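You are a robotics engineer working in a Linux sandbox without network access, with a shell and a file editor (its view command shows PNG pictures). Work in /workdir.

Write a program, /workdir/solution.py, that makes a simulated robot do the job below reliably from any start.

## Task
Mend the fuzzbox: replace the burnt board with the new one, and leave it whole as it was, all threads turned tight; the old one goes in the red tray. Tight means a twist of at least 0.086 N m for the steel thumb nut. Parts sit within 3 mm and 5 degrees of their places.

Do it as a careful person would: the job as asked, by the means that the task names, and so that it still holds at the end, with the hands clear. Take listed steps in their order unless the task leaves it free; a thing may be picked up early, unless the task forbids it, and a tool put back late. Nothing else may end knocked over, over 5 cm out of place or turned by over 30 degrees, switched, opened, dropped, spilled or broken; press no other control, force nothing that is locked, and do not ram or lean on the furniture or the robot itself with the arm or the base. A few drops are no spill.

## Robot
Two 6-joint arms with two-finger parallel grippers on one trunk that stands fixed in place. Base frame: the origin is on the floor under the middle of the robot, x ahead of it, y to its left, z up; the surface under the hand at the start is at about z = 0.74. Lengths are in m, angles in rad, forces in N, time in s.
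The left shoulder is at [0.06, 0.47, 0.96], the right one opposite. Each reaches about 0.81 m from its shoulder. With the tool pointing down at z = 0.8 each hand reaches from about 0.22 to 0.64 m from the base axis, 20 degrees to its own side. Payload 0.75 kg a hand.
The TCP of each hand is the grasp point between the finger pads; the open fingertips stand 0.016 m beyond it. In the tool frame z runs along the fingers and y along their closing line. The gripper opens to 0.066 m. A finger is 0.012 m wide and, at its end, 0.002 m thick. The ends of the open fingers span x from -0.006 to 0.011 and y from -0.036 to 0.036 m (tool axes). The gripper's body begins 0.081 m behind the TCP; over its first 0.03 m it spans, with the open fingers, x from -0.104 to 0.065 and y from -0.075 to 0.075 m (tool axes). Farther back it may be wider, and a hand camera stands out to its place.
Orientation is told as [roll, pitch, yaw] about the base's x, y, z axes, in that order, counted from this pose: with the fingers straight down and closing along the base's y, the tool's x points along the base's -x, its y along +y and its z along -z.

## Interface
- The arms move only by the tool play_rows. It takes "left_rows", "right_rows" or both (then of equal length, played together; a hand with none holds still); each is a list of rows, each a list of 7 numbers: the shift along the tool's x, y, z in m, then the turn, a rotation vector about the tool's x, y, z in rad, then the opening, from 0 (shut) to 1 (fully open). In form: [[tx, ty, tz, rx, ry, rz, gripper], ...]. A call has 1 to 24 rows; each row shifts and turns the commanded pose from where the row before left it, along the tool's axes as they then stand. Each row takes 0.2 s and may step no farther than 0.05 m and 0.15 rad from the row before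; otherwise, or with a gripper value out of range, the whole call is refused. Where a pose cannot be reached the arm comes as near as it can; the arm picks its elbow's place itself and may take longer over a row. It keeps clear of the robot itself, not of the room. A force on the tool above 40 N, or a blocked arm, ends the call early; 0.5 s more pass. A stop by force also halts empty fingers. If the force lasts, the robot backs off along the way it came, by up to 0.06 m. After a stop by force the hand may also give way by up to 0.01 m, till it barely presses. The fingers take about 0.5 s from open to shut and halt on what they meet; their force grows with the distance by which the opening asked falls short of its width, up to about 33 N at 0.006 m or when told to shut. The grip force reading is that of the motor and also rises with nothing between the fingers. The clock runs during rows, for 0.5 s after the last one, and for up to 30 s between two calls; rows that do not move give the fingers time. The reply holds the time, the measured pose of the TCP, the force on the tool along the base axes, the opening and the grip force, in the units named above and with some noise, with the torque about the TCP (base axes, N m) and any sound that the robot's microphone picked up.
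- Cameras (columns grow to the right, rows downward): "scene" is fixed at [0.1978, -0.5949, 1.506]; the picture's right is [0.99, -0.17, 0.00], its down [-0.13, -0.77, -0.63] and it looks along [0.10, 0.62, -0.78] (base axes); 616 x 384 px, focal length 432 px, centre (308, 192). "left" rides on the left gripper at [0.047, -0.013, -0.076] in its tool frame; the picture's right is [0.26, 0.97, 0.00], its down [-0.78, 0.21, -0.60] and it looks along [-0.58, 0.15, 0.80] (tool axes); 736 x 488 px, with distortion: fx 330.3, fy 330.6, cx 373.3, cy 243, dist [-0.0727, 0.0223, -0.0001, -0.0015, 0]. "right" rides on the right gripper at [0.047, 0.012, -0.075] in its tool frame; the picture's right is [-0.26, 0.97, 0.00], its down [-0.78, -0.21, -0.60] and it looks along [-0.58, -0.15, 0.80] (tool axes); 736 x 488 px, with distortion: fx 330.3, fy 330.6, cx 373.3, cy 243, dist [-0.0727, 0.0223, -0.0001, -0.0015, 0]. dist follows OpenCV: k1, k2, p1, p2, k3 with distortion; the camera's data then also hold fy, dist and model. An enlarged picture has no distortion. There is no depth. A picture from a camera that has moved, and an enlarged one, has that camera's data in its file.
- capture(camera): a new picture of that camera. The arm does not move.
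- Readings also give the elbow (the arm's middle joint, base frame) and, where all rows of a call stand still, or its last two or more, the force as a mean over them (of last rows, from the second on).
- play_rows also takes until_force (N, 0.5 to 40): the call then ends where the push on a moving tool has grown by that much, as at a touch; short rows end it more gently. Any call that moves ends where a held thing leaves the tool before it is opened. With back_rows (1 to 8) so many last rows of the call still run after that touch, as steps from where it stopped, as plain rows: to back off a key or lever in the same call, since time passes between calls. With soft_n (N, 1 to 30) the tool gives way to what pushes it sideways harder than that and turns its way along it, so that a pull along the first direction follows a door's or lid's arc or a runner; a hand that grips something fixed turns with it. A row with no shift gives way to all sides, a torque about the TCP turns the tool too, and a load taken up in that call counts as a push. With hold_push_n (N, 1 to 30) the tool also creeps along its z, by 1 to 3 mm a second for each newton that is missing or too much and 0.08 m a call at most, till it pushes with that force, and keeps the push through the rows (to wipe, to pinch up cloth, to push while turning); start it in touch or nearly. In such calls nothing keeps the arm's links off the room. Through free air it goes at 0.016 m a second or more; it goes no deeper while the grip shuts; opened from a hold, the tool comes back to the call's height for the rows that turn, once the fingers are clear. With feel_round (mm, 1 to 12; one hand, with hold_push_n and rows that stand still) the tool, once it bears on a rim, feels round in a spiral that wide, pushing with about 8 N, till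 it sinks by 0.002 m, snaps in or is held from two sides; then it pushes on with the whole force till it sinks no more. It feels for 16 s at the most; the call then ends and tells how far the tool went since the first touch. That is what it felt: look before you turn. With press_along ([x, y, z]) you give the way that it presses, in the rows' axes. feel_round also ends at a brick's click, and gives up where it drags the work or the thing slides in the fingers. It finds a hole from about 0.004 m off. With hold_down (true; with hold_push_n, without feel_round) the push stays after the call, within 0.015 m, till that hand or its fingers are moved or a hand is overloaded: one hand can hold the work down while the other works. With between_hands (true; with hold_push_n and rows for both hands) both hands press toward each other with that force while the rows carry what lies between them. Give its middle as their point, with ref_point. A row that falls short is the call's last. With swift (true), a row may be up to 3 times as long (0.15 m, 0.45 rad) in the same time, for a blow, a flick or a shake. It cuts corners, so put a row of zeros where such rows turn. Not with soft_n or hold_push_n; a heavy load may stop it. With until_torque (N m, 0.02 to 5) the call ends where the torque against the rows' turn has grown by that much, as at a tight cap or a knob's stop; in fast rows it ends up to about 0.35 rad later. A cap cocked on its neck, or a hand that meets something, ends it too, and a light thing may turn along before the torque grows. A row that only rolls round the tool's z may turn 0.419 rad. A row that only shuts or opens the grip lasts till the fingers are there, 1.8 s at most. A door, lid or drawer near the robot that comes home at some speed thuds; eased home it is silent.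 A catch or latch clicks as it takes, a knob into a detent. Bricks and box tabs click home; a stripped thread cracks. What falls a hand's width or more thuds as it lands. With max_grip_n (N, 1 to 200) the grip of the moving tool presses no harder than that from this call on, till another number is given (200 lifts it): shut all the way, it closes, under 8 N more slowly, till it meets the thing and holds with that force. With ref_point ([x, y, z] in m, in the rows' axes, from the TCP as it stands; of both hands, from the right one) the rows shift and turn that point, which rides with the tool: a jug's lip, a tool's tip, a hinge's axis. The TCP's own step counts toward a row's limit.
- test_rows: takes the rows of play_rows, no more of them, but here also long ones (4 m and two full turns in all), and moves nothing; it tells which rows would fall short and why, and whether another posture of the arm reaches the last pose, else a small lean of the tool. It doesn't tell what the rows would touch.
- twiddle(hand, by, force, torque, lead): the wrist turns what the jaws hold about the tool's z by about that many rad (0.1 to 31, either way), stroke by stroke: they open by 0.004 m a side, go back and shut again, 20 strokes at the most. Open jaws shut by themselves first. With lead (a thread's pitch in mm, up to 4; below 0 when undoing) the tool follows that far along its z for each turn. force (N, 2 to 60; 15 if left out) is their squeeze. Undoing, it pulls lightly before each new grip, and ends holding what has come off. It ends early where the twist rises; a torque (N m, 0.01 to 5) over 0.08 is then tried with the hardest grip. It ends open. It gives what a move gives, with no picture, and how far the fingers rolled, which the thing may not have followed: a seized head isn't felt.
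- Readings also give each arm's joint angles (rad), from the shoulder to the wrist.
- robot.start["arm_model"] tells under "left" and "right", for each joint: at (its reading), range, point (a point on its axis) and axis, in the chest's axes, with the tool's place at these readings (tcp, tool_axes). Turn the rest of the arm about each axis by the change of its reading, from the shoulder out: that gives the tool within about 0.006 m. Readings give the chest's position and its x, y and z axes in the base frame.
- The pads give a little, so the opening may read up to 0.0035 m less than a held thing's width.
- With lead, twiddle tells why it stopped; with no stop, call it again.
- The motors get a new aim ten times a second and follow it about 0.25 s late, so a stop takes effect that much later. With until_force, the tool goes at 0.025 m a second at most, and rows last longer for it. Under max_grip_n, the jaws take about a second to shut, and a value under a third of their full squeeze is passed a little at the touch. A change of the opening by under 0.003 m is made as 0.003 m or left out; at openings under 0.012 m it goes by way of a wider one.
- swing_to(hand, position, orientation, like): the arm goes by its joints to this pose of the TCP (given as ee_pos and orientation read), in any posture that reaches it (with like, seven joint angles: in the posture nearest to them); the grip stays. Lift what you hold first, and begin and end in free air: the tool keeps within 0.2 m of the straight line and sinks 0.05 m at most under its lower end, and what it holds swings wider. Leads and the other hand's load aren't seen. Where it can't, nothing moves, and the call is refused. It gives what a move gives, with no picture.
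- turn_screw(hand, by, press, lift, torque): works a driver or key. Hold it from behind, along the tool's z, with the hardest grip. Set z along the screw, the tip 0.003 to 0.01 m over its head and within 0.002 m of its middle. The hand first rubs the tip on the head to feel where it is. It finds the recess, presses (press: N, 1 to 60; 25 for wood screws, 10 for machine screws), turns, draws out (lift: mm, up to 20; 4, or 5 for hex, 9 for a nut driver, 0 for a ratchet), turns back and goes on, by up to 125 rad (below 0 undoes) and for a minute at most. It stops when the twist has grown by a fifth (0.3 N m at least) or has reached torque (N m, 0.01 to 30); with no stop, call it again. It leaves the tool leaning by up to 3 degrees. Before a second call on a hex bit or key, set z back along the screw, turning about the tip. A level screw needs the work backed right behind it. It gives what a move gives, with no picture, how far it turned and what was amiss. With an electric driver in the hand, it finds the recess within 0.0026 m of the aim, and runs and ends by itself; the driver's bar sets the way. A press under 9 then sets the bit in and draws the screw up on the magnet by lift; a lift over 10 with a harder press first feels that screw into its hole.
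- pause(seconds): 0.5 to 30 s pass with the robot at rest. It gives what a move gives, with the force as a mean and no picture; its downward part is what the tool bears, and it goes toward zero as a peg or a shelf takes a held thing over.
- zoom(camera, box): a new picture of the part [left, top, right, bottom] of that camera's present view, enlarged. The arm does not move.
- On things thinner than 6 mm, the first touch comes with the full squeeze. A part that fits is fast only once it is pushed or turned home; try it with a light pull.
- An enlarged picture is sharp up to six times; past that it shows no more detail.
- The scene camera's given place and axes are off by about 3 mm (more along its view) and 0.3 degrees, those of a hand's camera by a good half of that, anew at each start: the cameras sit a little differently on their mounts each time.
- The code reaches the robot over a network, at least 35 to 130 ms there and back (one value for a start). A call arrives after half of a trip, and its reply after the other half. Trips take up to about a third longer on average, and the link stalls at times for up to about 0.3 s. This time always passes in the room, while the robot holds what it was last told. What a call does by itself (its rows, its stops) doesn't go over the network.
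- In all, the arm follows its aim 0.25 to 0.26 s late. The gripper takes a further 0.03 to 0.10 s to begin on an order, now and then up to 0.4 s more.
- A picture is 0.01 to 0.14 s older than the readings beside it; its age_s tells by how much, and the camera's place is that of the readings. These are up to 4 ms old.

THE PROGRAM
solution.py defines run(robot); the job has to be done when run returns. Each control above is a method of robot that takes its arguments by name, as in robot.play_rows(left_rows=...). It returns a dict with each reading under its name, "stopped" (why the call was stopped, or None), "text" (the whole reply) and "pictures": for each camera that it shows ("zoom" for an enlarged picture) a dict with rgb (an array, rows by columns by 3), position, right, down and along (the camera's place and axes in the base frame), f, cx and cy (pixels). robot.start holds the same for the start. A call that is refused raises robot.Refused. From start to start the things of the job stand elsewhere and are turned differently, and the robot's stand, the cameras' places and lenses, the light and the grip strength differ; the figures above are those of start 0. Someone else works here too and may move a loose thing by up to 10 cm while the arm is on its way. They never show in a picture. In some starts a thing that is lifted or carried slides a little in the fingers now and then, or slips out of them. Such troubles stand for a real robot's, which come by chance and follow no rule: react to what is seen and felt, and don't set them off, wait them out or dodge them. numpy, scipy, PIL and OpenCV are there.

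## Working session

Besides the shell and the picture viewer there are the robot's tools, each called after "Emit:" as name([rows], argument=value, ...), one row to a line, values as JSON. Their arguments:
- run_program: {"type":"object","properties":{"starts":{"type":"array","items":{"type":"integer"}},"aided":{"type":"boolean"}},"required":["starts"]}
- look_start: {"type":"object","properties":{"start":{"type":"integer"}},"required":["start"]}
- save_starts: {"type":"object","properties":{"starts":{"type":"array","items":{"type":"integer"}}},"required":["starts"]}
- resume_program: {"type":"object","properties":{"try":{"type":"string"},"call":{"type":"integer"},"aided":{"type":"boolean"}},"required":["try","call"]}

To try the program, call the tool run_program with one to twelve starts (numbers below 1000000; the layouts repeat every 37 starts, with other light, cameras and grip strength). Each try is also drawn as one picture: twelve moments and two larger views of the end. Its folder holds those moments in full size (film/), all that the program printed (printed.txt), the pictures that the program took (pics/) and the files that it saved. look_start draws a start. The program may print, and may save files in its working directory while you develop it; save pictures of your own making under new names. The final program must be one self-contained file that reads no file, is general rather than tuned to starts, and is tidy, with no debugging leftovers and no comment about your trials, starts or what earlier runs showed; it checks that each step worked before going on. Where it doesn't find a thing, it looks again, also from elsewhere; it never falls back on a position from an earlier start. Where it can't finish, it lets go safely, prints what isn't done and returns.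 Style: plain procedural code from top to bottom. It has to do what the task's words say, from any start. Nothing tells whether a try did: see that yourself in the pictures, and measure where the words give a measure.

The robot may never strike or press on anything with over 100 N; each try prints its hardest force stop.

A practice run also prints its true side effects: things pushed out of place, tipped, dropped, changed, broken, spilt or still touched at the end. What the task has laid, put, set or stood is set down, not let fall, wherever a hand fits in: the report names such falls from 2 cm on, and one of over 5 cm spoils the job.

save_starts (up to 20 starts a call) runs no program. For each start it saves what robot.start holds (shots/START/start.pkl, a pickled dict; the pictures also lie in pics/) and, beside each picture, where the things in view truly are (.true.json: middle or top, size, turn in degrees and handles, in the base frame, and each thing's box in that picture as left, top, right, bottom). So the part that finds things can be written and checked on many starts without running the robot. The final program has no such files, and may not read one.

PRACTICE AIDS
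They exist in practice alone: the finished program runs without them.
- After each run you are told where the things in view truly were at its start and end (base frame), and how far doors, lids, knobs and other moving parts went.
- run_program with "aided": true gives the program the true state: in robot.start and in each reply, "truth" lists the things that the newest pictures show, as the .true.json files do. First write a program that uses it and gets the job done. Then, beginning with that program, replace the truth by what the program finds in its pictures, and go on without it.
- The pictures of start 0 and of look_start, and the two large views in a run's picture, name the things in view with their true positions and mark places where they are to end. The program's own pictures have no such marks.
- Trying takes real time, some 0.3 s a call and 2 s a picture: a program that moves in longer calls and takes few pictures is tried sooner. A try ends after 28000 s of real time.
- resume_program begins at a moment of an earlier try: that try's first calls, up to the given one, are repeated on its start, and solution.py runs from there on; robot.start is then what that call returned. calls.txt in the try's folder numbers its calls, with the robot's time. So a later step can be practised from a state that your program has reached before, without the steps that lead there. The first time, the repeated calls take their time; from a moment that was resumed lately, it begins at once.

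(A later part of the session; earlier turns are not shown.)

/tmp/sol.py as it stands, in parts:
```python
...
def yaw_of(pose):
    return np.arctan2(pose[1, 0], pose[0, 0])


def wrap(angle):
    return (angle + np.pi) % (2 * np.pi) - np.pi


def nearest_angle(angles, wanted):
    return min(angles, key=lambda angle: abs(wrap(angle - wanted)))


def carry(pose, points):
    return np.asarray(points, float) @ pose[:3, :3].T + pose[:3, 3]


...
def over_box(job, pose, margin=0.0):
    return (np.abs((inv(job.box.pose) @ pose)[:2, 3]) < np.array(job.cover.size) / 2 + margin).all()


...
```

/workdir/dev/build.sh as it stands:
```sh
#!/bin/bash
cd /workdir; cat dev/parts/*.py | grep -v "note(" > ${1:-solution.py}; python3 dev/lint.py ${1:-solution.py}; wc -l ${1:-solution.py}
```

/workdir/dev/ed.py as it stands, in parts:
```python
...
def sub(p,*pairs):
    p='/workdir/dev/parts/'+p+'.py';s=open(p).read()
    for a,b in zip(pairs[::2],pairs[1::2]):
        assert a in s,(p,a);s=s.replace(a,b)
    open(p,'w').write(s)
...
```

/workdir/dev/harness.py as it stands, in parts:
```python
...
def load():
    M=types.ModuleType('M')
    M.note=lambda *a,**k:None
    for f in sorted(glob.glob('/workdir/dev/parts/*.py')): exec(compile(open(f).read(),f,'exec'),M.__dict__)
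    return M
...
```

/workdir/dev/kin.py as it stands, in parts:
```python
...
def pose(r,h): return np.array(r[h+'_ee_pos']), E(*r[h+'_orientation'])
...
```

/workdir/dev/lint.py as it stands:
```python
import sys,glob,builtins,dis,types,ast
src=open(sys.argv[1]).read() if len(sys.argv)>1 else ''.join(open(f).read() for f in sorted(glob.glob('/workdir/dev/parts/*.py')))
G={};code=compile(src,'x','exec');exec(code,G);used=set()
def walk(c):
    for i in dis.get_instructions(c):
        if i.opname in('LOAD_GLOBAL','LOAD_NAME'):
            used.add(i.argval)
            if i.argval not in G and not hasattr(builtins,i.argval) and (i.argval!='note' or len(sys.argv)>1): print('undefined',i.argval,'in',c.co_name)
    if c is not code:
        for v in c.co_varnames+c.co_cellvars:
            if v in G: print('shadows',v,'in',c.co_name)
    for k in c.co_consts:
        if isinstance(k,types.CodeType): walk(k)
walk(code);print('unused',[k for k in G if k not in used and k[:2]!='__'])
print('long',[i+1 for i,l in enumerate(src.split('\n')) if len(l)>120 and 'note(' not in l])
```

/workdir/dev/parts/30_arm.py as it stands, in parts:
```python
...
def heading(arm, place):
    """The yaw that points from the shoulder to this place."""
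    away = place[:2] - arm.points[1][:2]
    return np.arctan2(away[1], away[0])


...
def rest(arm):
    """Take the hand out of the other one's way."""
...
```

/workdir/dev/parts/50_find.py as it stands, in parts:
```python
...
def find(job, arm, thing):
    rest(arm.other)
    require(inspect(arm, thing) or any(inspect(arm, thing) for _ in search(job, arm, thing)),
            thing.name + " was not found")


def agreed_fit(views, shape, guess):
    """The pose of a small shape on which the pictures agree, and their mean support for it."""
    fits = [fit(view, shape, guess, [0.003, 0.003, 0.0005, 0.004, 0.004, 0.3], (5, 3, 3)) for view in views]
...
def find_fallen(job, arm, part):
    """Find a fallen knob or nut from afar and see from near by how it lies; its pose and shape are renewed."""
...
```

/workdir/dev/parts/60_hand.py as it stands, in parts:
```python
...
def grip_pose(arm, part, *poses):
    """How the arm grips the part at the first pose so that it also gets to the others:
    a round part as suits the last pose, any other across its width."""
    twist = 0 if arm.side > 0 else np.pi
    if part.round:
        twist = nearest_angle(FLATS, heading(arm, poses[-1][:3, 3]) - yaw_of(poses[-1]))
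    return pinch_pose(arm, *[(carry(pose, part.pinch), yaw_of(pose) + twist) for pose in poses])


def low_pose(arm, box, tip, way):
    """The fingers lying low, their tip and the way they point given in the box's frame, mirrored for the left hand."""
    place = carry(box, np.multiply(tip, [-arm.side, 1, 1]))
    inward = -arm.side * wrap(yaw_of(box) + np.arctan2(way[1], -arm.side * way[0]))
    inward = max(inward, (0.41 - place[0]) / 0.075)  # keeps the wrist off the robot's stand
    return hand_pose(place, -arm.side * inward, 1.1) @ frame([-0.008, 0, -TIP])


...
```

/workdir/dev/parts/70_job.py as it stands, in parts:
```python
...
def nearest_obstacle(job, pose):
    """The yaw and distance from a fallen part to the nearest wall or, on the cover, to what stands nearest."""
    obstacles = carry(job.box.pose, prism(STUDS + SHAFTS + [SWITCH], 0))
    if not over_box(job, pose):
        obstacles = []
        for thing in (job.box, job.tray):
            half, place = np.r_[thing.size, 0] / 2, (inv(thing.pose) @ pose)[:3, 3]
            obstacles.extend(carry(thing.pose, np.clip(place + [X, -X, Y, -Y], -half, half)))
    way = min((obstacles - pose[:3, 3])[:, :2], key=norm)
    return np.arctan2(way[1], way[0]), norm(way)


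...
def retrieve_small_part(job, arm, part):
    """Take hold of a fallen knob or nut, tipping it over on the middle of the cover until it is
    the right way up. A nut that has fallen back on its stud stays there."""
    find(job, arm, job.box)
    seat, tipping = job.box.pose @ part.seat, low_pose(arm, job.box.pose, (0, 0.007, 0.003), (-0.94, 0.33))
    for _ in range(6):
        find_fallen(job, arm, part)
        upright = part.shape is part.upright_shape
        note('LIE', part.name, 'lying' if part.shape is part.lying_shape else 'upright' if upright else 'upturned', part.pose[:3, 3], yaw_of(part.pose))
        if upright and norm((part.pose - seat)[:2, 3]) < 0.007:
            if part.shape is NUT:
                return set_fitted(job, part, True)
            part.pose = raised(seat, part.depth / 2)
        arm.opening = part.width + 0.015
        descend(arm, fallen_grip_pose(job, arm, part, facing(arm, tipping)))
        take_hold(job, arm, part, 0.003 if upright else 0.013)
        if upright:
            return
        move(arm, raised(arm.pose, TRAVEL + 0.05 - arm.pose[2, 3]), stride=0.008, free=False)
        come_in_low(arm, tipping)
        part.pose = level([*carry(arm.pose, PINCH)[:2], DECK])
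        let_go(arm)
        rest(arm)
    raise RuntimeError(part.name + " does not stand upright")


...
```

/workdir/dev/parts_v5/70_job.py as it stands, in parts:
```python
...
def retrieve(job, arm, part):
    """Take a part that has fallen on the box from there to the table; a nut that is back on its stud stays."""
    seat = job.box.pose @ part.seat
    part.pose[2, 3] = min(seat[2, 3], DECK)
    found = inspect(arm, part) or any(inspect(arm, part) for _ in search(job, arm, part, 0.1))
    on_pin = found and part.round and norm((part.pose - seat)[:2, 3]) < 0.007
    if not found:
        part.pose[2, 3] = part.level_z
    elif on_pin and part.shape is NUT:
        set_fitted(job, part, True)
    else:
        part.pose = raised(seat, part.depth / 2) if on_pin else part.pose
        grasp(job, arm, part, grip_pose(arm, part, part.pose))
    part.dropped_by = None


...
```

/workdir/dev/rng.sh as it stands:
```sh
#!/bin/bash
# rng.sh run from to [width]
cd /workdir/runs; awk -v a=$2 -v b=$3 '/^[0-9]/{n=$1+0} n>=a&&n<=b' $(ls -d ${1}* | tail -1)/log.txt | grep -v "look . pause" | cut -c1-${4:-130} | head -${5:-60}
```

```bash
cd /workdir/dev; ./rng.sh 046_start31 325 342 200 60; ls ../runs/046_start31/pics | tail -30 | tr '\n' ' '; cat show.py
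```

```text
325 463s look_from l [368.7  33.6 934.1] F [ 10 -13   1] Tz 0.05 w 66.0/0
  fit 321 agreed_fit sup 0.55 d [ 0.5  0.1 -0.   0.  -0.   8.6]
  fit 324 agreed_fit sup 0.25 d [ 0.5  0.6  0.   0.  -0.   2.3]
  fit 327 agreed_fit sup 0.30 d [ 0.1 -1.5  0.   0.   0.   0.4]
  fit 321 agreed_fit sup 0.41 d [-0. -0.  0.  0. -0. -0.]
  fit 324 agreed_fit sup 0.28 d [ 0.  0.  0. -0.  0. -0.]
  fit 327 agreed_fit sup 0.13 d [ 0. -0.  0.  0.  0.  0.]
  fit 321 agreed_fit sup 0.80 d [-1.1 -1.3  0.1  0.  -0.   2.3]
  fit 324 agreed_fit sup 0.23 d [ -1.4  -2.3  -0.    0.    0.  -13.5]
  fit 327 agreed_fit sup 0.39 d [ -0.2   1.1  -0.   -0.   -0.  -13. ]
  fit 321 agreed_fit sup 0.80 d [-0. -0.  0.  0. -0.  0.]
  fit 324 agreed_fit sup 0.04 d [-0. -0. -0.  0. -0.  0.]
  fit 327 agreed_fit sup 0.17 d [-0.  0. -0. -0. -0.  0.]
  fit 321 agreed_fit sup 0.75 d [-1.1 -1.8  0.   0.  -0.   2.5]
  fit 324 agreed_fit sup 0.26 d [-1.   0.8 -0.  -0.  -0.  -0. ]
  fit 327 agreed_fit sup 0.34 d [-1.1 -0.5 -0.   0.  -0.   2.5]
  fit 321 agreed_fit sup 0.76 d [-0. -0.  0.  0.  0.  0.]
  fit 324 agreed_fit sup 0.00 d [-0.  0.  0. -0. -0. -0.]
  fit 327 agreed_fit sup 0.19 d [-0.  0. -0. -0. -0.  0.]
  fit 321 agreed_fit sup 0.30 d [ 1.1 -1.3  0.   0.   0.   2.7]
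  fit 324 agreed_fit sup 0.21 d [ 1.8  1.6  0.  -0.   0.  -2.6]
  fit 327 agreed_fit sup 0.35 d [-1.1 -2.5 -0.  -0.  -0.   3.5]
  fit 321 agreed_fit sup 0.24 d [ 0. -0.  0.  0.  0.  0.]
  fit 324 agreed_fit sup 0.12 d [-0. -0. -0.  0. -0. -0.]
  fit 327 agreed_fit sup 0.26 d [-0.1 -0.  -0.  -0.  -0.  -0. ]
  fit 321 agreed_fit sup 0.42 d [ 0.3 -0.4 -0.  -0.   0.   1.9]
  fit 324 agreed_fit sup 0.27 d [  2.7  -0.4   0.    0.    0.  -10.3]
  fit 327 agreed_fit sup 0.40 d [-1.4 -0.7 -0.   0.  -0.   1.4]
  fit 321 agreed_fit sup 0.45 d [ 0.1  0.  -0.  -0.   0.   0. ]
  fit 324 agreed_fit sup 0.11 d [ 0.  0.  0. -0.  0.  0.]
  fit 327 agreed_fit sup 0.21 d [-0. -0. -0.  0. -0.  0.]
  fit 321 agreed_fit sup 0.30 d [ 0.2  0.6 -0.  -0.   0.   2.9]
  fit 324 agreed_fit sup 0.23 d [-0.1 -0.5 -0.   0.  -0.  -1.9]
  fit 327 agreed_fit sup 0.23 d [  0.4   1.2  -0.   -0.    0.  -12.1]
  fit 321 agreed_fit sup 0.25 d [ 0.  0. -0. -0.  0.  0.]
  fit 324 agreed_fit sup 0.14 d [-0. -0. -0.  0. -0.  0.]
  fit 327 agreed_fit sup 0.16 d [ 0.  0.  0. -0.  0. -0.]
  fit 321 agreed_fit sup 0.38 d [ 0.5  0.7 -0.  -0.  -0.   0.6]
  fit 324 agreed_fit sup 0.00 d [0. 0. 0. 0. 0. 0.]
  fit 327 agreed_fit sup 0.12 d [ 0.9  0.5  0.  -0.   0.  -1.2]
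  fit 321 agreed_fit sup 0.38 d [-0.  0. -0. -0. -0. -0.]
  fit 324 agreed_fit sup 0.00 d [ 0.  0.  0.  0. -0.  0.]
  fit 327 agreed_fit sup 0.13 d [ 0.  0.  0. -0.  0. -0.]
  fit 321 agreed_fit sup 0.00 d [0. 0. 0. 0. 0. 0.]
  fit 324 agreed_fit sup 0.46 d [-1.1  1.   0.  -0.  -0.   0.8]
  fit 327 agreed_fit sup 0.12 d [ 0.8  0.3  0.  -0.   0.   0.2]
  fit 321 agreed_fit sup 0.00 d [0. 0. 0. 0. 0. 0.]
  fit 324 agreed_fit sup 0.42 d [-0.  0.  0. -0. -0. -0.]
  fit 327 agreed_fit sup 0.12 d [ 0.  0. -0. -0.  0. -0.]
  fit 321 agreed_fit sup 0.26 d [ 0.6 -0.7  0.   0.   0.   0.4]
  fit 324 agreed_fit sup 0.28 d [-1.4  0.1 -0.   0.  -0.  -1.5]
  fit 327 agreed_fit sup 0.35 d [-0.7  0.6  0.   0.   0.   3.9]
  fit 321 agreed_fit sup 0.13 d [-0. -0.  0.  0. -0.  0.]
  fit 324 agreed_fit sup 0.24 d [-0. -0. -0.  0. -0. -0.]
  fit 327 agreed_fit sup 0.30 d [-0.  0. -0. -0. -0. -0.]
  fit 321 agreed_fit sup 0.44 d [ 0.8 -2.2  0.1  0.   0.   2.2]
  fit 324 agreed_fit sup 0.36 d [-2.6 -0.2 -0.  -0.  -0.   5.7]
  fit 327 agreed_fit sup 0.41 d [ 0.8 -1.1  0.  -0.  -0.   2.2]
  fit 321 agreed_fit sup 0.15 d [ 0. -0.  0.  0.  0. -0.]
  fit 324 agreed_fit sup 0.15 d [-0.  0.  0. -0. -0. -0.]
379_left.json 379_left.png 386_left.json 386_left.png 389_left.json 389_left.png 393_left.json 393_left.png 396_left.json 396_left.png 399_left.json 399_left.png 402_left.json 402_left.png 406_left.json 406_left.png 413_left.json 413_left.png 416_left.json 416_left.png 419_left.json 419_left.png 422_left.json 422_left.png 426_left.json 426_left.png 429_left.json 429_left.png 432_left.json 432_left.png """show.py run cols scale n..."""
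import sys;sys.path.insert(0,'/workdir/dev')
from harness import *;from dbg import draw;from mont import mont
M=load();ims=[]
run=os.path.basename(sorted(glob.glob('/workdir/runs/'+sys.argv[1]+'*'))[-1])
for a in sys.argv[4:]:
    if ':' in a: r,a=a.split(':');run=os.path.basename(sorted(glob.glob('/workdir/runs/'+r+'*'))[0])
    F=getfits(run);n=int(a);v=getview(M,run,n);im=np.clip(v['rgb'][:,:,::-1]+(1-v['free'][...,None])*np.array([25,0,0]),0,255).astype(np.uint8)
    for m,who,name,shape,g,p,s in F:
        if m!=n: continue
        if who=='check_hold': p=v['tool']@p
        for u in M.project(v,M.carry(p,M.outline(v,shape,p)[0])): cv2.circle(im,tuple(np.round(u*16).astype(int)),12,(0,255,0) if who!='check_hold' else (255,255,0),-1,cv2.LINE_AA,4)
        cv2.putText(im,'%s %d %s %.2f'%(run,n,name,s),(5,20 if who=='check_hold' else 40),0,.55,(0,255,255),2)
    ims.append(im)
mont(ims,int(sys.argv[2]),float(sys.argv[3]))
```

```bash
cd /workdir/dev; ./rng.sh 046_start28 718 732 200 40; echo; ./rng.sh 046_start23 775 790 200 40; echo;  ./rng.sh 046_start29 615 640 200 60
```

```text
720 1244s look_from l [363.8  23.7 846.9] F [0 0 3] Tz -0.09 w 65.8/0
723 1249s look_from l [374.3  53.4 855.2] F [ 2 -1  3] Tz 0.07 w 65.8/0
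  fit 719 agreed_fit sup 0.35 d [ 0.4 -0.1 -0.   0.  -0.   7.3]
  fit 722 agreed_fit sup 0.12 d [-0.5  0.8 -0.  -0.  -0.   1. ]
  fit 725 agreed_fit sup 0.27 d [-0.5  1.  -0.  -0.  -0.   0.3]
  fit 719 agreed_fit sup 0.29 d [ 0.  0. -0.  0.  0.  0.]
  fit 722 agreed_fit sup 0.13 d [-0.  0. -0. -0. -0.  0.]
  fit 725 agreed_fit sup 0.20 d [ 0.   0.1 -0.  -0.   0.  -0. ]
  fit 719 agreed_fit sup 0.21 d [ 0.2  0.8 -0.   0.  -0.   2.2]
  fit 722 agreed_fit sup 0.10 d [-0.4  0.3 -0.  -0.  -0.  -0.5]
  fit 725 agreed_fit sup 0.13 d [-0.6 -0.2 -0.  -0.  -0.   0. ]
  fit 719 agreed_fit sup 0.24 d [ 0.  0. -0. -0.  0.  0.]
  fit 722 agreed_fit sup 0.06 d [-0. -0. -0.  0. -0.  0.]
  fit 725 agreed_fit sup 0.03 d [ 0. -0.  0.  0.  0.  0.]
  fit 719 agreed_fit sup 0.17 d [-0.2  0.6 -0.   0.   0.   3.9]
  fit 722 agreed_fit sup 0.10 d [ 0.8  0.9  0.  -0.   0.  -0.2]
  fit 725 agreed_fit sup 0.13 d [-0.3  0.4 -0.  -0.   0.  -1.3]
  fit 719 agreed_fit sup 0.17 d [-0.  0. -0. -0. -0.  0.]
  fit 722 agreed_fit sup 0.10 d [-0.  0.  0. -0. -0.  0.]
  fit 725 agreed_fit sup 0.12 d [-0.  0. -0. -0. -0. -0.]
  fit 719 agreed_fit sup 0.09 d [ 0.1  0.2 -0.  -0.   0.   1.1]
  fit 722 agreed_fit sup 0.04 d [ 0.7  0.   0.  -0.   0.   0.2]
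  fit 725 agreed_fit sup 0.08 d [-1.7 -0.7 -0.   0.  -0.   0.1]
  fit 719 agreed_fit sup 0.05 d [ 0. -0.  0.  0.  0. -0.]
  fit 722 agreed_fit sup 0.04 d [ 0.  0.  0. -0.  0.  0.]
  fit 725 agreed_fit sup 0.06 d [ 0. -0.  0.  0.  0.  0.]
  fit 719 agreed_fit sup 0.11 d [ 0.1  0.7 -0.  -0.  -0.   2.6]
  fit 722 agreed_fit sup 0.16 d [-0.9  0.1 -0.   0.  -0.   2.6]
  fit 725 agreed_fit sup 0.16 d [ 0.4 -0.8  0.   0.   0.   0.2]
  fit 719 agreed_fit sup 0.11 d [ 0. -0.  0.  0.  0. -0.]
  fit 722 agreed_fit sup 0.12 d [-0.  0. -0. -0. -0.  0.]
  fit 725 agreed_fit sup 0.06 d [-0. -0. -0.  0. -0.  0.]
  fit 719 agreed_fit sup 0.44 d [ 0.2 -0.1  0.  -0.  -0.   3.6]
  fit 722 agreed_fit sup 0.19 d [ 1.  -1.6  0.   0.   0.  -0.4]
  fit 725 agreed_fit sup 0.44 d [-2.5  1.2 -0.  -0.  -0.  13.2]
  fit 719 agreed_fit sup 0.28 d [ 0. -0.  0.  0. -0. -0.]
  fit 722 agreed_fit sup 0.00 d [-0. -0. -0.  0. -0. -0.]
  fit 725 agreed_fit sup 0.15 d [ 0.   0.1 -0.  -0.   0.  -0. ]
  fit 719 agreed_fit sup 0.44 d [-0.5  0.4 -0.  -0.  -0.  -7.6]
  fit 722 agreed_fit sup 0.00 d [-0. -0. -0.  0.  0. -0.]

  see 776 glimpse right knob sup 0.74 at [ 321.8 -203.6  740.8] d [ 0.4  0.   0.1 -0.  -0.   0. ]
  see 776 glimpse right knob sup 0.74 at [ 321.8 -203.6  740.8] d [ 0.4  0.   0.1 -0.  -0.   0. ]
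RESULT the right knob True  621 776
===== 23 the right nut
777 1325s look_from r [ 367.3 -206.2  831.8] F [1 1 3] Tz -0.03 w 65.7/0
  see 779 glimpse right nut sup 0.80 at [ 391.1 -201.1  739.6] d [-0.6 -1.6 -0.1 -0.   0.  -0. ]
780 1332s look_from r [ 384.4 -202.2  867.5] F [-6 -5  0] Tz -0.11 w 65.7/0
781 1334s look_from r [ 388.3 -202.6  864.3] F [-7 -5  1] Tz -0.09 w 65.7/0 right hand out of reach, approached as far as the arm can: row 5 (row 5: joint 6 at its end (1 is at the shoulder); short by
  see 783 glimpse right nut sup 0.84 at [ 391.1 -200.7  739.7] d [ 0.   0.4  0.1 -0.   0.  -0. ]
784 1336s reach_for r [ 391.6 -200.6  854.9] F [-1 -1  3] Tz -0.01 w 34.7/0 right hand out of reach, approached as far as the arm can: row 1 (row 1: joint 6 at its end (1 is at the shoulder); short by
785 1338s reach_for r [ 389.9 -198.9  828. ] F [0 1 2] Tz -0.05 w 34.7/0 right hand out of reach, approached as far as the arm can: row 8 (row 8: joint 6 at its end (1 is at the shoulder); short by 0.
TROUBLE <lambda> the right hand met something on its way down
786 1340s rest r [ 389.6 -199.   885.8] F [ 1  0 -6] Tz -0.07 w 34.7/0
787 1343s swing r swing_to [ 301.8 -378.3  971.8] F [6 3 0] Tz 0.13 w 34.7/0
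===== 24 the right knob
788 1346s look_from r [ 296.2 -211.9  834.2] F [1 0 4] Tz -0.08 w 65.7/0
  see 790 glimpse right knob sup 0.72 at [ 321.8 -203.7  740.9] d [-0.  -0.2  0.1 -0.  -0.   0. ]
  see 790 glimpse right knob sup 0.72 at [ 321.8 -203.7  740.9] d [-0.  -0.2  0.1 -0.  -0.   0. ]

615 1000s look_from r [ 296.5 -158.6  834.8] F [0 1 3] Tz -0.07 w 65.7/0
  see 617 glimpse right nut sup 0.80 at [ 313.7 -153.5  739.7] d [ 1.2  0.2 -0.1 -0.   0.  -0. ]
RESULT the right nut True  462 617
===== 22 the right knob
618 1003s rest r [ 296.4 -159.3  886.1] F [ 1  0 -5] Tz -0.06 w 65.7/0
619 1004s swing r swing_to [ 313.9 -371.9  972.4] F [6 2 1] Tz -0.1 w 65.7/0
620 1007s look_from l [265.  213.9 831.9] F [ 1 -1  4] Tz 0.07 w 66.1/0
  see 622 glimpse right knob sup 0.67 at [282.2 198.1 740.3] d [-0.   0.4  0.  -0.  -0.  -0. ]
  see 622 glimpse right knob sup 0.67 at [282.2 198.1 740.3] d [-0.   0.4  0.  -0.  -0.  -0. ]
   truth cream pedal knob [0.26, 0.124, 0.748] 40.0 0
623 1011s look_from l [286.7 199.8 798.2] F [ 1 -2  4] Tz 0.03 w 66.1/0
  see 625 glimpse right knob sup 0.00 at [282.3 198.3 740.3] d [ 0.   0.2 -0.  -0.   0.   0. ]
  see 625 glimpse right knob sup 0.01 at [300.  181.6 740.3] d [ 17.8 -16.4   0.    0.   -0.   -0. ]
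TROUBLE <lambda> the right knob is no longer where it was
626 1014s rest l [287.8 202.1 885.3] F [ 0  0 -5] Tz -0.08 w 66.1/0
627 1016s swing l swing_to [305.  384.5 969.8] F [ 6 -3  0] Tz -0.09 w 66.1/0
===== 23 the right nut
628 1019s look_from r [ 297.7 -158.1  834.6] F [1 1 3] Tz -0.08 w 65.7/0
  see 630 glimpse right nut sup 0.80 at [ 313.8 -153.4  739.6] d [ 0.1  0.1 -0.1 -0.   0.  -0. ]
631 1026s look_from r [ 317.8 -151.4  866.4] F [-5 -5  0] Tz -0.05 w 65.7/0
632 1027s look_from r [ 320.3 -149.4  864.6] F [-6 -6  0] Tz -0.1 w 65.7/0 right hand out of reach, approached as far as the arm can: row 5 (row 5: joint 6 at its end (1 is at the shoulder); short by 
  see 634 glimpse right nut sup 0.82 at [ 314.2 -153.6  739.7] d [ 0.4 -0.2  0.1 -0.   0.  -0. ]
635 1030s reach_for r [ 324.7 -146.   835.2] F [ 0 -1  2] Tz -0.11 w 34.6/0 right hand out of reach, approached as far as the arm can: row 2 (row 2: joint 6 at its end (1 is at the shoulder); short by
636 1032s reach_for r [ 321.5 -145.1  799.3] F [1 0 3] Tz 0.01 w 34.6/0 right hand out of reach, approached as far as the arm can: row 10 (row 10: joint 6 at its end (1 is at the shoulder); short by 0
TROUBLE <lambda> the right hand met something on its way down
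637 1034s rest r [ 321.2 -146.1  885.4] F [ 0  0 -5] Tz -0.01 w 34.6/0
638 1037s swing r swing_to [ 314.7 -371.   972.9] F [5 3 0] Tz 0.1 w 34.6/0
===== 24 the right knob
639 1040s look_from l [263.7 212.5 830.5] F [ 0 -1  3] Tz 0.11 w 66.1/0
  see 641 glimpse right knob sup 0.00 at [282.1 198.2 740.3] d [-0.1  0.1 -0.  -0.  -0.   0. ]
  see 641 glimpse right knob sup 0.00 at [300.4 182.3 740.3] d [ 18.2 -15.8   0.   -0.    0.   -0. ]
```

```bash
cd /workdir/dev; cat fr.py | head -30; cat harness.py | head -120
```

```text
import sys;sys.path.insert(0,'/workdir/dev')
from harness import *
M=load()
def plays(run):
    f=open('/workdir/runs/'+run+'/plays.pkl','rb');L=[]
    while True:
        try:L.append(pickle.load(f))
        except EOFError:return L
"""dev harness: builds the program from parts, logs calls and fits, checkpoints stages"""
import glob,pickle,types,os,sys,time,re,numpy as np,cv2
np.set_printoptions(suppress=True,linewidth=250,precision=4)
def load():
    M=types.ModuleType('M')
    M.note=lambda *a,**k:None
    for f in sorted(glob.glob('/workdir/dev/parts/*.py')): exec(compile(open(f).read(),f,'exec'),M.__dict__)
    return M
STD=re.compile(r'^(clock|chest|stops so far|(left|right)(_ee_pos|_mean|_orientation|_contact_force|_wrist_torque|_gripper_|_joint|_elbow| joints allow))')
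class Proxy:
    def __init__(s,robot,M,n=0):
        s.r=robot;s.start=robot.start;s.Refused=robot.Refused;s.n=n;s.f=open('log.txt','w');s.M=M;s.truth=robot.start.get('truth');s.t0=time.time()
        M.note=s.note;os.makedirs('views',exist_ok=True);s.fits=[];s.known={}
        look=M.look
        def look2(arm,*a,**k):
            v=look(arm,*a,**k);v['n']=s.n;v['truth']=s.truth
            d={k:x for k,x in v.items() if k not in('rgb','free')};d.update(img=cv2.imencode('.png',s.rgb)[1],free=cv2.imencode('.png',v['free'])[1],tool=arm.pose,width=arm.width,hand=arm.name,pic=s.pic,who=[sys._getframe(i).f_code.co_name for i in(1,2,3)])
            pickle.dump(d,open('views/%03d.pkl'%s.n,'wb'));return v
        M.look=look2;fit=M.fit
        def fit2(view,shape,guess,*a,**k):
            o=fit(view,shape,guess,*a,**k);who=sys._getframe(1).f_code.co_name
            if who not in('locate','<genexpr>'): pickle.dump((view.get('n'),who,getattr(sys._getframe(1).f_locals.get('part'),'name',''),shape,guess,o[0],o[1]),open('locs.pkl','ab'))
            if who not in('locate','<genexpr>'): s.note('  fit',view.get('n'),who,'sup %.2f'%o[1],'d',(M.difference(o[0],guess)*[1e3,1e3,1e3,57.3,57.3,57.3]).round(1))
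            return o
        M.fit=fit2;loc=M.locate
        def loc2(view,shape,gs,*a,**k):
            o=loc(view,shape,gs,*a,**k);fr=sys._getframe(1);t=fr.f_locals.get('thing') or fr.f_locals.get('box') or fr.f_locals.get('part')
            if t is None: return o
            if o[0] is None: s.note('  locate none');return o
            pickle.dump((view.get('n'),fr.f_code.co_name,t.name,shape,t.pose,o[0],o[1]),open('locs.pkl','ab'))
            s.note('  see',view.get('n'),fr.f_code.co_name,t.name[4:],'sup %.2f'%o[1],'at',(o[0][:3,3]*1e3).round(1),'d',(M.difference(o[0],t.pose)*[1e3,1e3,1e3,57.3,57.3,57.3]).round(1));return o
        M.locate=loc2;play=M.play
        def play2(arm,commands,**o):
            fr=sys._getframe(1);d=dict(hand=arm.name,who=[sys._getframe(i).f_code.co_name for i in(1,2,3)],c0=arm.command,cmds=commands,q0=arm.angles,lead=arm.lead,sag=arm.sag,want=fr.f_locals.get('angles'),free=fr.f_locals.get('free'),held=getattr(arm.held,'name',None))
            r=play(arm,commands,**o);d.update(n=s.n,q1=arm.angles,raw=r[arm.name+'_joint angles'],w=arm.width,stop=r['stopped'],fix=arm.fix)
            pickle.dump(d,open('plays.pkl','ab'))
            key=(s.step,'/'.join(d['who'][1:] if d['who'][1]=='travel' else d['who'][1:2]))
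            if key in s.drops and arm.held:
                s.drops.remove(key);arm.opening=arm.width+0.005;play(arm,[arm.command]);arm.opening=0;play(arm,[arm.command])
                raise RuntimeError('INJECTED drop of %s at %s'%(arm.held.name,key))
            return r
        try: s.drops=eval(open('/workdir/dev/drops.txt').read()).get(int(os.getcwd().split('start')[-1]),[])
        except Exception: s.drops=[]
        s.step=0
        sf=M.scan_fallen;ff=M.find_fallen;s.off=np.zeros(3);s.last=None
        def sf2(job,views,part,place,span):
            r=dict(n=[v['n'] for v in views],span=span,part=part.name,pose=M.level(place),box=job.box.pose,home=job.box.home,others={o.name:(o.fitted,M.pose_of(job,o)) for o in job.knobs+job.nuts},at=None,tilt=None)
            T=sum([v['truth'] or [] for v in views[::-1]],[]);kind=part.name.split()[-1]
            b=[t for t in T if t['name'] in('fuzzbox case','fuzzbox cover') and 'centre' in t]
            if b: s.off=np.r_[job.box.pose[:2,3]-b[0]['centre'][:2],0]
            oth=[M.pose_of(job,o)[:3,3] for o in job.knobs+job.nuts if o is not part and kind in o.name][0]
            c=[t for t in T if kind in t['name'] and 'centre' in t and np.linalg.norm((t['centre']+s.off-oth)[:2])>0.015]
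            if c: r.update(at=c[0]['centre']+s.off,tilt=c[0]['tilt']);s.last=r
            pickle.dump(r,open('fallen.pkl','ab'));return sf(job,views,part,place,span)
        def ff2(job,arm,part):
            s.last=None
            try: ff(job,arm,part)
            except RuntimeError: s.note('VIS',s.n,'x x',s.last and (s.last['tilt'],s.last['at'].round(2)),'MISSED');raise
            r=s.last
            if r:
                good=np.linalg.norm(part.pose[:3,3]+[0,0,.008]-r['at'])<0.012 and part.shape is (part.upright_shape if r['tilt']<45 else part.lying_shape if r['tilt']<135 else part.upturned_shape)
                s.note('VIS',s.n,'x x',r['tilt'],r['at'].round(2),'good' if good else 'WRONG')
        M.scan_fallen=sf2;M.find_fallen=ff2
        M.play=play2;pickle.dump(dict(robot.start),open('start.pkl','wb'))
    def note(s,*a,picture=None):
        print(*a,file=s.f,flush=True)
        if isinstance(a[0],str) and a[0]=='=====': s.step=a[1]
        if isinstance(a[0],str) and a[0]=='LIE' and s.truth:
            T=[t for t in s.truth if a[1].split()[-1] in t['name'] and 'centre' in t]
            if T: t=min(T,key=lambda t:np.linalg.norm(np.array(t['centre'])-a[3]));print('   LIE truth',t['centre'],t.get('tilt'),file=s.f,flush=True)
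        if picture:
            b,al,p=picture;im=np.dstack([b*160,b*160,b*160+al*80]).astype(np.uint8).copy()
            if p.spot is not None:
                P=s.M.carry(p.spot,s.M.prism(s.M.oblong(*p.size),0));cv2.polylines(im,[cv2.convexHull(np.c_[(P[:,1]+.72)/.004,(P[:,0]-.1)/.004].astype(np.int32))],True,(0,255,0),1)
            cv2.imwrite('map_%03d.png'%s.n,im[::-1,::-1])
    def __reduce__(s): return (int,())
    def __getattr__(s,name):
        def call(**k):
            try: r=getattr(s.r,name)(**k)
            except s.Refused as e: s.n+=1;s.note(s.n,name,'REFUSED',e);raise
            s.n+=1
            if r.get('pictures') and 'truth' in r and not r['truth']: s.truth=[]
            if r.get('truth'):
                s.truth=r['truth']
                for t in s.truth:
                    if 'centre' in t and not any(k in t['name'] for k in('plug','lead','mat')):
                        L=s.known.setdefault(t['name'],[]);c=np.array(t['centre'])
                        if c[2]<0.775 and all(np.linalg.norm(c-o)>0.006 for o in L): L.append(c);s.note('   truth',t['name'],t['centre'],t.get('yaw'),t.get('tilt'))
            if r.get('pictures'): s.pic=dict(list(r['pictures'].values())[0]);s.rgb=np.asarray(s.pic.pop('rgb'),np.uint8)
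            h=getattr(sys._getframe(1).f_locals.get('arm'),'name','left')
            if 'clock' in r:
                fr=sys._getframe(1)
                while fr.f_code.co_name in('play2','play','move','travel','descend','bear','grip','roll'): fr=fr.f_back
                s.note(s.n,'%.0fs'%r['clock'],fr.f_code.co_name,h[0],*([name] if name!='play_rows' else []),*['%s=%s'%(a,b) for a,b in k.items() if 'rows' not in a and a not in('hand','position','like','orientation')],(np.array(r[h+'_ee_pos'])*1e3).round(1),'F',np.round(r[h+'_contact_force']).astype(int),'Tz',r[h+'_wrist_torque'][2],'w %.1f/%.0f'%(r[h+'_gripper_width']*1e3,r[h+'_gripper_force']),*[l for l in r['text'].split('\n') if not STD.match(l)],*(['STOP'] if r['stopped'] else []))
            elif name=='test_rows': s.note(s.n,name,r['text'])
            return r
        return call
    def save(s,tag,state): pickle.dump((s.n,state),open('ck_%s.pkl'%tag,'wb'))
    def tell(s,*keys):
        for t in s.truth or []:
            if any(k in t['name'] for k in keys) and 'centre' in t: s.note('   truth',t['name'],t['centre'],t.get('size'),t.get('yaw'),t.get('tilt'))
def getview(M,run,n):
    d=pickle.load(open(f'/workdir/runs/{run}/views/{n:03d}.pkl','rb'))
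    v=M.make_view(dict(d['pic'],rgb=cv2.imdecode(d['img'],1)),d['pose']);v.update(d);v['free']=cv2.imdecode(d['free'],0);return v
def getfits(run):
    f=open('/workdir/runs/'+run+'/locs.pkl','rb');L=[]
    while True:
        try:L.append(pickle.load(f))
        except EOFError:return L
```

```bash
cd /workdir/dev; ./rng.sh 046_start23 745 790 260 400 | grep -v "^  fit" | head -70
```

```text
747 1276s look_from r [388.2 -55.  848.4] F [-1  0  2] Tz -0.06 w 66.0/0
750 1282s look_from r [353.4   1.6 849. ] F [1 1 4] Tz 0.06 w 66.0/0
753 1287s look_from r [363.9 -35.1 856.1] F [1 1 3] Tz -0.1 w 66.0/0
fallen 0.7202249251573614
VIS 755 x x 0 [ 0.38 -0.02  0.79] good
LIE the right knob upright [ 0.3848 -0.0184  0.783 ] 0.02748871703473609
   LIE truth [0.385, -0.019, 0.791] 0
756 1294s retrieve_small_part r [387.2 -19.7 830.8] F [2 2 3] Tz 0.1 w 33.0/0
757 1295s retrieve_small_part r [386.9 -19.9 817.9] F [1 1 3] Tz 0.09 w 33.0/0
758 1297s retrieve_small_part r [387.  -19.6 808.5] F [ 1 -1  3] Tz 0.09 w 33.0/0
759 1298s retrieve_small_part r [385.9 -18.9 801.9] F [1 1 2] Tz 0.06 w 33.0/0
760 1299s take_hold r [386.  -19.  800.5] F [3 2 5] Tz 0.07 w 17.8/34
761 1300s empty_hands r [386.  -19.  800.5] F [3 2 4] Tz 0.09 w 17.8/33
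762 1302s empty_hands r [384.5 -19.2 828.9] F [ 2  4 -4] Tz 0.02 w 17.8/33
763 1306s set_down r [ 324.6 -202.4  794.9] F [0 2 3] Tz -0.01 w 17.8/34
766 1309s set_down r [ 321.6 -201.9  776.6] F [ 2 -1  3] Tz 0.09 w 17.8/33
767 1310s set_down r [ 322.3 -201.5  763.3] F [1 2 2] Tz -0.1 w 17.8/33
768 1312s set_down r [ 322.8 -202.3  757.1] F [0 0 8] Tz -0.11 w 17.8/33
down the right knob [   0.7    0.8   -1.1    1.6   -0.6 3013.1]
769 1313s let_go r [ 322.8 -202.3  757.1] F [0 1 0] Tz 0.0 w 17.8/33
770 1314s let_go r [ 322.9 -202.2  757.2] F [ 1  1 -2] Tz -0.01 w 31.7/0
```

```bash
cd /workdir/dev; ./rng.sh 046_start31 322 342 230 900 | grep -v "^  fit" | head -24; echo; ./rng.sh 046_start28 718 732 230 900 | grep -v "^  fit" | head -24; python3 show.py 046_start31 3 0.7 330 333 337 046_start28:719 722 725 2>&1 | tail -2; ls ../runs/046_start31/views | tr '\n' ' ' | cut -c 400-900
```

```text
322 459s look_from l [334.  -37.7 912.5] F [-8 16 -2] Tz -0.05 w 66.0/0
325 463s look_from l [368.7  33.6 934.1] F [ 10 -13   1] Tz 0.05 w 66.0/0
328 475s look_from l [495.9 -42.6 835.2] F [-1  0  3] Tz 0.01 w 66.0/0
331 481s look_from l [ 448.1 -113.7  835.4] F [-1  1  4] Tz -0.03 w 66.0/0
334 486s look_from l [460.2 -64.7 847.2] F [-4  6  1] Tz -0.04 w 66.0/0
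fallen 0.7119930010287215
VIS 336 x x 90 [ 0.54 -0.14  0.75] good
LIE the right knob lying [ 0.542  -0.1374  0.74  ] 2.8459178717420266
   LIE truth [0.528, -0.145, 0.749] 90
337 490s retrieve_small_part l [ 528.8 -127.8  854.3] F [ 3 -5  2] Tz 0.03 w 33.1/0 left hand out of reach, approached as far as the arm can: row 8 (row 8: joint 2 at its end (1 is at the shoulder); short by 0.018 m and 0.0 rad)
338 491s retrieve_small_part l [ 524.5 -127.8  843.1] F [ 0 -1  2] Tz 0.0 w 33.1/0 left hand out of reach, approached as far as the arm can: row 4 (row 4: joint 2 at its end (1 is at the shoulder); short by 0.004 m and 0.0 rad)
TROUBLE recover the left hand met something on its way down
339 493s rest l [ 523.3 -126.8  873.3] F [  6 -10  -5] Tz -0.05 w 33.1/0
340 495s swing l swing_to [298.8 370.  977.8] F [ 5 -4  1] Tz 0.07 w 33.1/0
341 499s look_from l [365.7  56.8 856.4] F [-6  8  0] Tz 0.06 w 66.0/0
  see 343 glimpse fuzzbox sup 0.85 at [394.9  51.9 783. ] d [-0.1 -0.1  0.1  0.1  0.   0. ]

720 1244s look_from l [363.8  23.7 846.9] F [0 0 3] Tz -0.09 w 65.8/0
723 1249s look_from l [374.3  53.4 855.2] F [ 2 -1  3] Tz 0.07 w 65.8/0
fallen 0.4999613329609103
VIS 725 x x 90 [0.44 0.2  0.75] good
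LIE the left nut lying [0.4402 0.1995 0.74  ] 0.37355707264402277
   LIE truth [0.438, 0.191, 0.75] 90
726 1256s retrieve_small_part l [434.9 190.6 790.2] F [ 1 -2  3] Tz 0.02 w 34.8/0
727 1257s retrieve_small_part l [434.4 192.4 776.5] F [ 1 -2  3] Tz -0.05 w 34.8/0
728 1259s retrieve_small_part l [435.8 192.4 768.5] F [ 2 -2 11] Tz 0.0 w 35.2/1
729 1260s retrieve_small_part l [437.7 191.4 768.3] F [-1 -1 18] Tz 0.24 w 35.2/2
TROUBLE recover the left hand met something on its way down
730 1262s rest l [436.1 192.  877.2] F [-1 -1 -5] Tz 0.06 w 34.8/0
731 1264s swing l swing_to [299.3 369.8 970.5] F [ 7 -3  1] Tz -0.1 w 34.8/0
732 1268s look_from l [374.   39.9 848.4] F [-6  8  0] Tz 0.1 w 65.8/0
                  ~~~~^^^^^^^^^^^^^^^^^^^^^^^^^^^^^^^^^^^^^^^^^^^^^^^
FileNotFoundError: [Errno 2] No such file or directory: '/workdir/runs/046_start31/views/337.pkl'
 208.pkl 218.pkl 228.pkl 237.pkl 246.pkl 256.pkl 266.pkl 274.pkl 285.pkl 289.pkl 298.pkl 301.pkl 318.pkl 321.pkl 324.pkl 327.pkl 330.pkl 333.pkl 336.pkl 343.pkl 346.pkl 349.pkl 352.pkl 355.pkl 358.pkl 361.pkl 368.pkl 371.pkl 374.pkl 377.pkl 380.pkl 383.pkl 386.pkl 
```

```bash
cd /workdir/dev; python3 show.py 046_start31 3 0.7 330 333 336 046_start28:719 722 725 2>&1 | tail -2
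```

```text
(no output)
```

View /tmp/a.png

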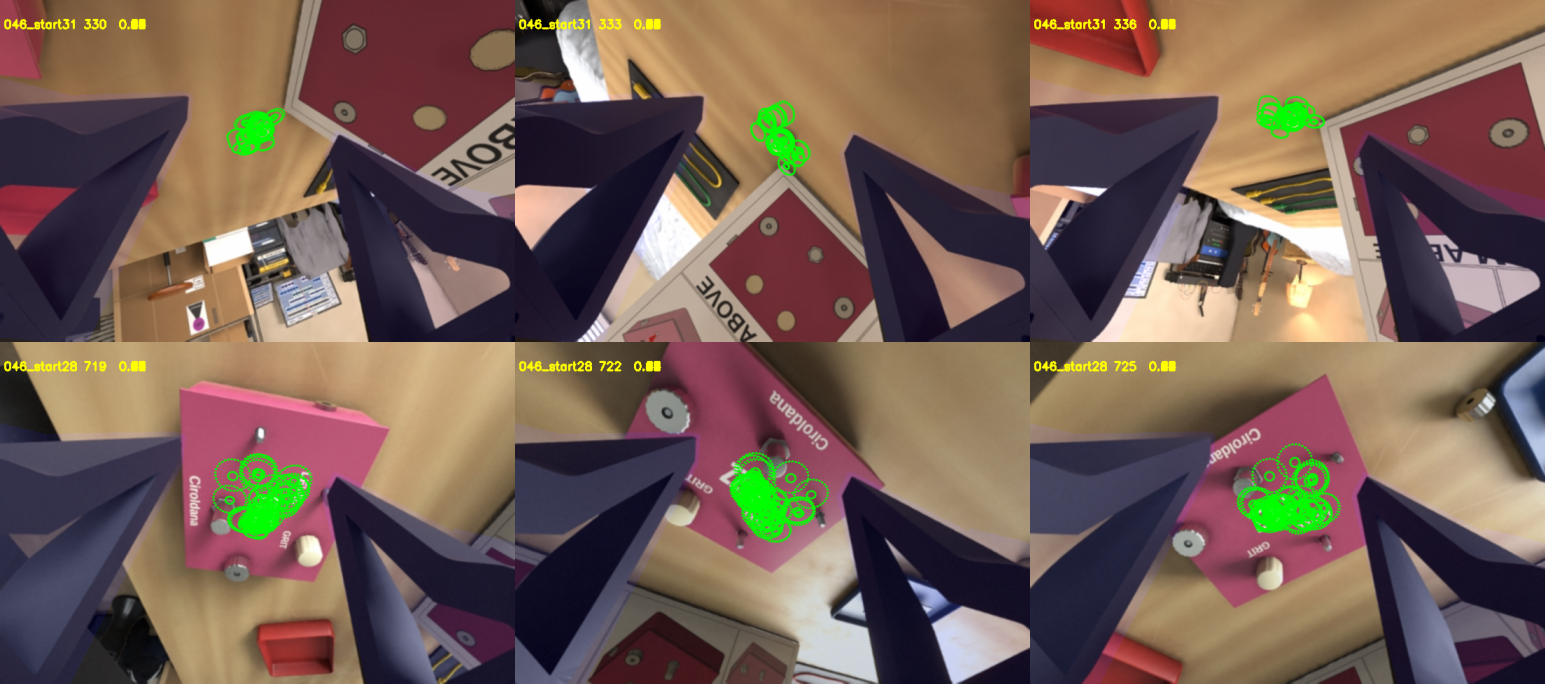

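```bash
cd /workdir; python3 - <<'E'
import json,glob,numpy as np
for f in sorted(glob.glob('shots/*/pics/*scene*.true.json'))[:14]:
    T=json.load(open(f));T=T if isinstance(T,list) else T.get('things',T)
    out=[]
    for t in T:
        if any(k in t['name'] for k in('blue','new','leaflet','card','sheet')): out.append((t['name'][:18],t.get('centre') or t.get('top'),t.get('size'),t.get('yaw')))
    print(f.split('/')[1],out)
E
```

```text
0 [('new board', [0.265, 0.317, 0.756], [0.076, 0.046, 0.024], -118.0), ('fuzzbox leaflet', [0.611, 0.033, 0.873], [0.42, 0.193, 0.265], -82.0), ('blue spares tray', [0.265, 0.317, 0.746], [0.14, 0.11, 0.012], -118.0)]
1 [('new board', [0.336, 0.152, 0.756], [0.076, 0.046, 0.024], -120.0), ('blue spares tray', [0.336, 0.152, 0.746], [0.14, 0.11, 0.012], -120.0), ('fuzzbox leaflet', [0.614, -0.067, 0.873], [0.42, 0.193, 0.265], -84.0)]
10 [('new board', [0.311, 0.288, 0.756], [0.076, 0.046, 0.024], -122.0), ('blue spares tray', [0.311, 0.288, 0.746], [0.14, 0.11, 0.012], -122.0), ('fuzzbox leaflet', [0.614, 0.04, 0.873], [0.42, 0.193, 0.265], -99.0)]
11 [('new board', [0.386, 0.328, 0.756], [0.076, 0.046, 0.024], -67.0), ('blue spares tray', [0.386, 0.328, 0.746], [0.14, 0.11, 0.012], -67.0), ('fuzzbox leaflet', [0.621, 0.096, 0.873], [0.42, 0.193, 0.265], -92.0)]
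12 [('new board', [0.454, 0.408, 0.756], [0.076, 0.046, 0.024], -84.0), ('blue spares tray', [0.454, 0.408, 0.746], [0.14, 0.11, 0.012], -84.0), ('fuzzbox leaflet', [0.71, 0.14, 0.873], [0.42, 0.193, 0.265], -84.0)]
13 [('new board', [0.364, 0.326, 0.756], [0.076, 0.046, 0.024], -70.0), ('fuzzbox leaflet', [0.59, 0.022, 0.873], [0.42, 0.193, 0.265], -91.0), ('blue spares tray', [0.364, 0.326, 0.746], [0.14, 0.11, 0.012], -70.0)]
14 [('new board', [0.367, 0.357, 0.756], [0.076, 0.046, 0.024], -66.0), ('blue spares tray', [0.367, 0.357, 0.746], [0.14, 0.11, 0.012], -66.0), ('fuzzbox leaflet', [0.618, 0.096, 0.873], [0.42, 0.193, 0.265], -85.0)]
15 [('new board', [0.498, 0.343, 0.756], [0.076, 0.046, 0.024], -82.0), ('blue spares tray', [0.498, 0.343, 0.746], [0.14, 0.11, 0.012], -82.0)]
16 [('new board', [0.324, 0.39, 0.756], [0.076, 0.046, 0.024], -117.0), ('blue spares tray', [0.324, 0.39, 0.746], [0.14, 0.11, 0.012], -117.0), ('fuzzbox leaflet', [0.667, 0.079, 0.873], [0.42, 0.193, 0.265], -91.0)]
17 [('new board', [0.355, 0.224, 0.756], [0.076, 0.046, 0.024], -122.0), ('blue spares tray', [0.355, 0.224, 0.746], [0.14, 0.11, 0.012], -122.0), ('fuzzbox leaflet', [0.644, -0.067, 0.873], [0.42, 0.193, 0.265], -93.0)]
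18 [('new board', [0.387, 0.217, 0.756], [0.076, 0.046, 0.024], -114.0), ('blue spares tray', [0.387, 0.217, 0.746], [0.14, 0.11, 0.012], -114.0), ('fuzzbox leaflet', [0.592, 0.001, 0.873], [0.42, 0.193, 0.265], -92.0)]
19 [('new board', [0.346, 0.239, 0.756], [0.076, 0.046, 0.024], -68.0), ('fuzzbox leaflet', [0.592, -0.028, 0.873], [0.42, 0.193, 0.265], -90.0), ('blue spares tray', [0.346, 0.239, 0.746], [0.14, 0.11, 0.012], -68.0)]
2 [('new board', [0.366, 0.285, 0.756], [0.076, 0.046, 0.024], -127.0), ('blue spares tray', [0.366, 0.285, 0.746], [0.14, 0.11, 0.012], -127.0), ('fuzzbox leaflet', [0.692, -0.022, 0.873], [0.42, 0.193, 0.265], -91.0)]
20 [('new board', [0.319, 0.315, 0.756], [0.076, 0.046, 0.024], -82.0), ('blue spares tray', [0.319, 0.315, 0.746], [0.14, 0.11, 0.012], -82.0), ('fuzzbox leaflet', [0.668, 0.027, 0.873], [0.42, 0.193, 0.265], -83.0)]
```

```bash
cd /workdir/dev; cp -r parts parts_v6; cat ed.py; PYTHONPATH=. python3 - <<'E'
from ed import *
sub('60_hand','''        twist = nearest_angle(FLATS, heading(arm, poses[-1][:3, 3]) - yaw_of(poses[-1]))
''','''        first, last = (heading(arm, pose[:3, 3]) - yaw_of(pose) for pose in (poses[0], poses[-1]))
        twist = nearest_angle(FLATS[np.abs(wrap(FLATS - first)) < 2], last)
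''')
sub('70_job','''thing.name + " was not found")


def shift_box''','''thing.name + " was not found")
    job.spare.home = job.spare.pose  # the middle of the tray that it comes in


def shift_box''',
'''        obstacles = []
        for thing in (job.box, job.tray):
            half, place = np.r_[thing.size, 0] / 2, (inv(thing.pose) @ pose)[:3, 3]
            obstacles.extend(carry(thing.pose, np.clip(place + [X, -X, Y, -Y], -half, half)))
''','''        obstacles = [small.pose[:3, 3] for small in job.knobs + job.nuts if not small.fitted and not small.dropped_by]
        for middle, thing in ((job.box.pose, job.box), (job.tray.pose, job.tray), (job.spare.home, job.tray)):
            half, place = np.r_[thing.size, 0] / 2, (inv(middle) @ pose)[:3, 3]
            obstacles.extend(carry(middle, np.clip(place + [X, -X, Y, -Y], -half, half)))
''',
'''to the nearest wall or, on the cover, to what stands nearest."""''','''to what stands nearest to it."""''',
'''    seat, tipping = job.box.pose @ part.seat, low_pose(arm, job.box.pose, (0, 0.007, 0.003), (-0.94, 0.33))
    for _ in range(6):
        find_fallen(job, arm, part)
        upright = part.shape is part.upright_shape
''','''    seat = job.box.pose @ part.seat
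    for _ in range(7):
        find_fallen(job, arm, part)
        if part.pose[1, 3] * arm.side < -0.05 and not over_box(job, part.pose):
            rest(arm)
            arm = arm.other
            continue
        tipping = low_pose(arm, job.box.pose, (0, 0.007, 0.003), (-0.94, 0.33))
        upright = part.shape is part.upright_shape
''')
E
./build.sh; wc -l ../solution.py
```

```text
import re
def sub(p,*pairs):
    p='/workdir/dev/parts/'+p+'.py';s=open(p).read()
    for a,b in zip(pairs[::2],pairs[1::2]):
        assert a in s,(p,a);s=s.replace(a,b)
    open(p,'w').write(s)
def fn(name,new):
    import glob
    for p in glob.glob('/workdir/dev/parts/*.py'):
        s=open(p).read();a=s.find('\ndef %s('%name)+1
        if a:
            m=re.search(r'\n\n\n|\Z',s[a:]);open(p,'w').write(s[:a]+new.strip()+s[a+m.start():] if new.strip() else s[:a]+s[a+m.end():]);return
    raise KeyError(name)
unused ['run']
long []
1453 solution.py
1453 ../solution.py
```

```bash
cd /workdir/dev; PYTHONPATH=. python3 - <<'E'
from ed import *
sub('70_job','''            arm = arm.other
            continue''','''            arm, part.spot = arm.other, None
            continue''')
E
./build.sh
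```

```text
unused ['run']
long []
1453 solution.py
```

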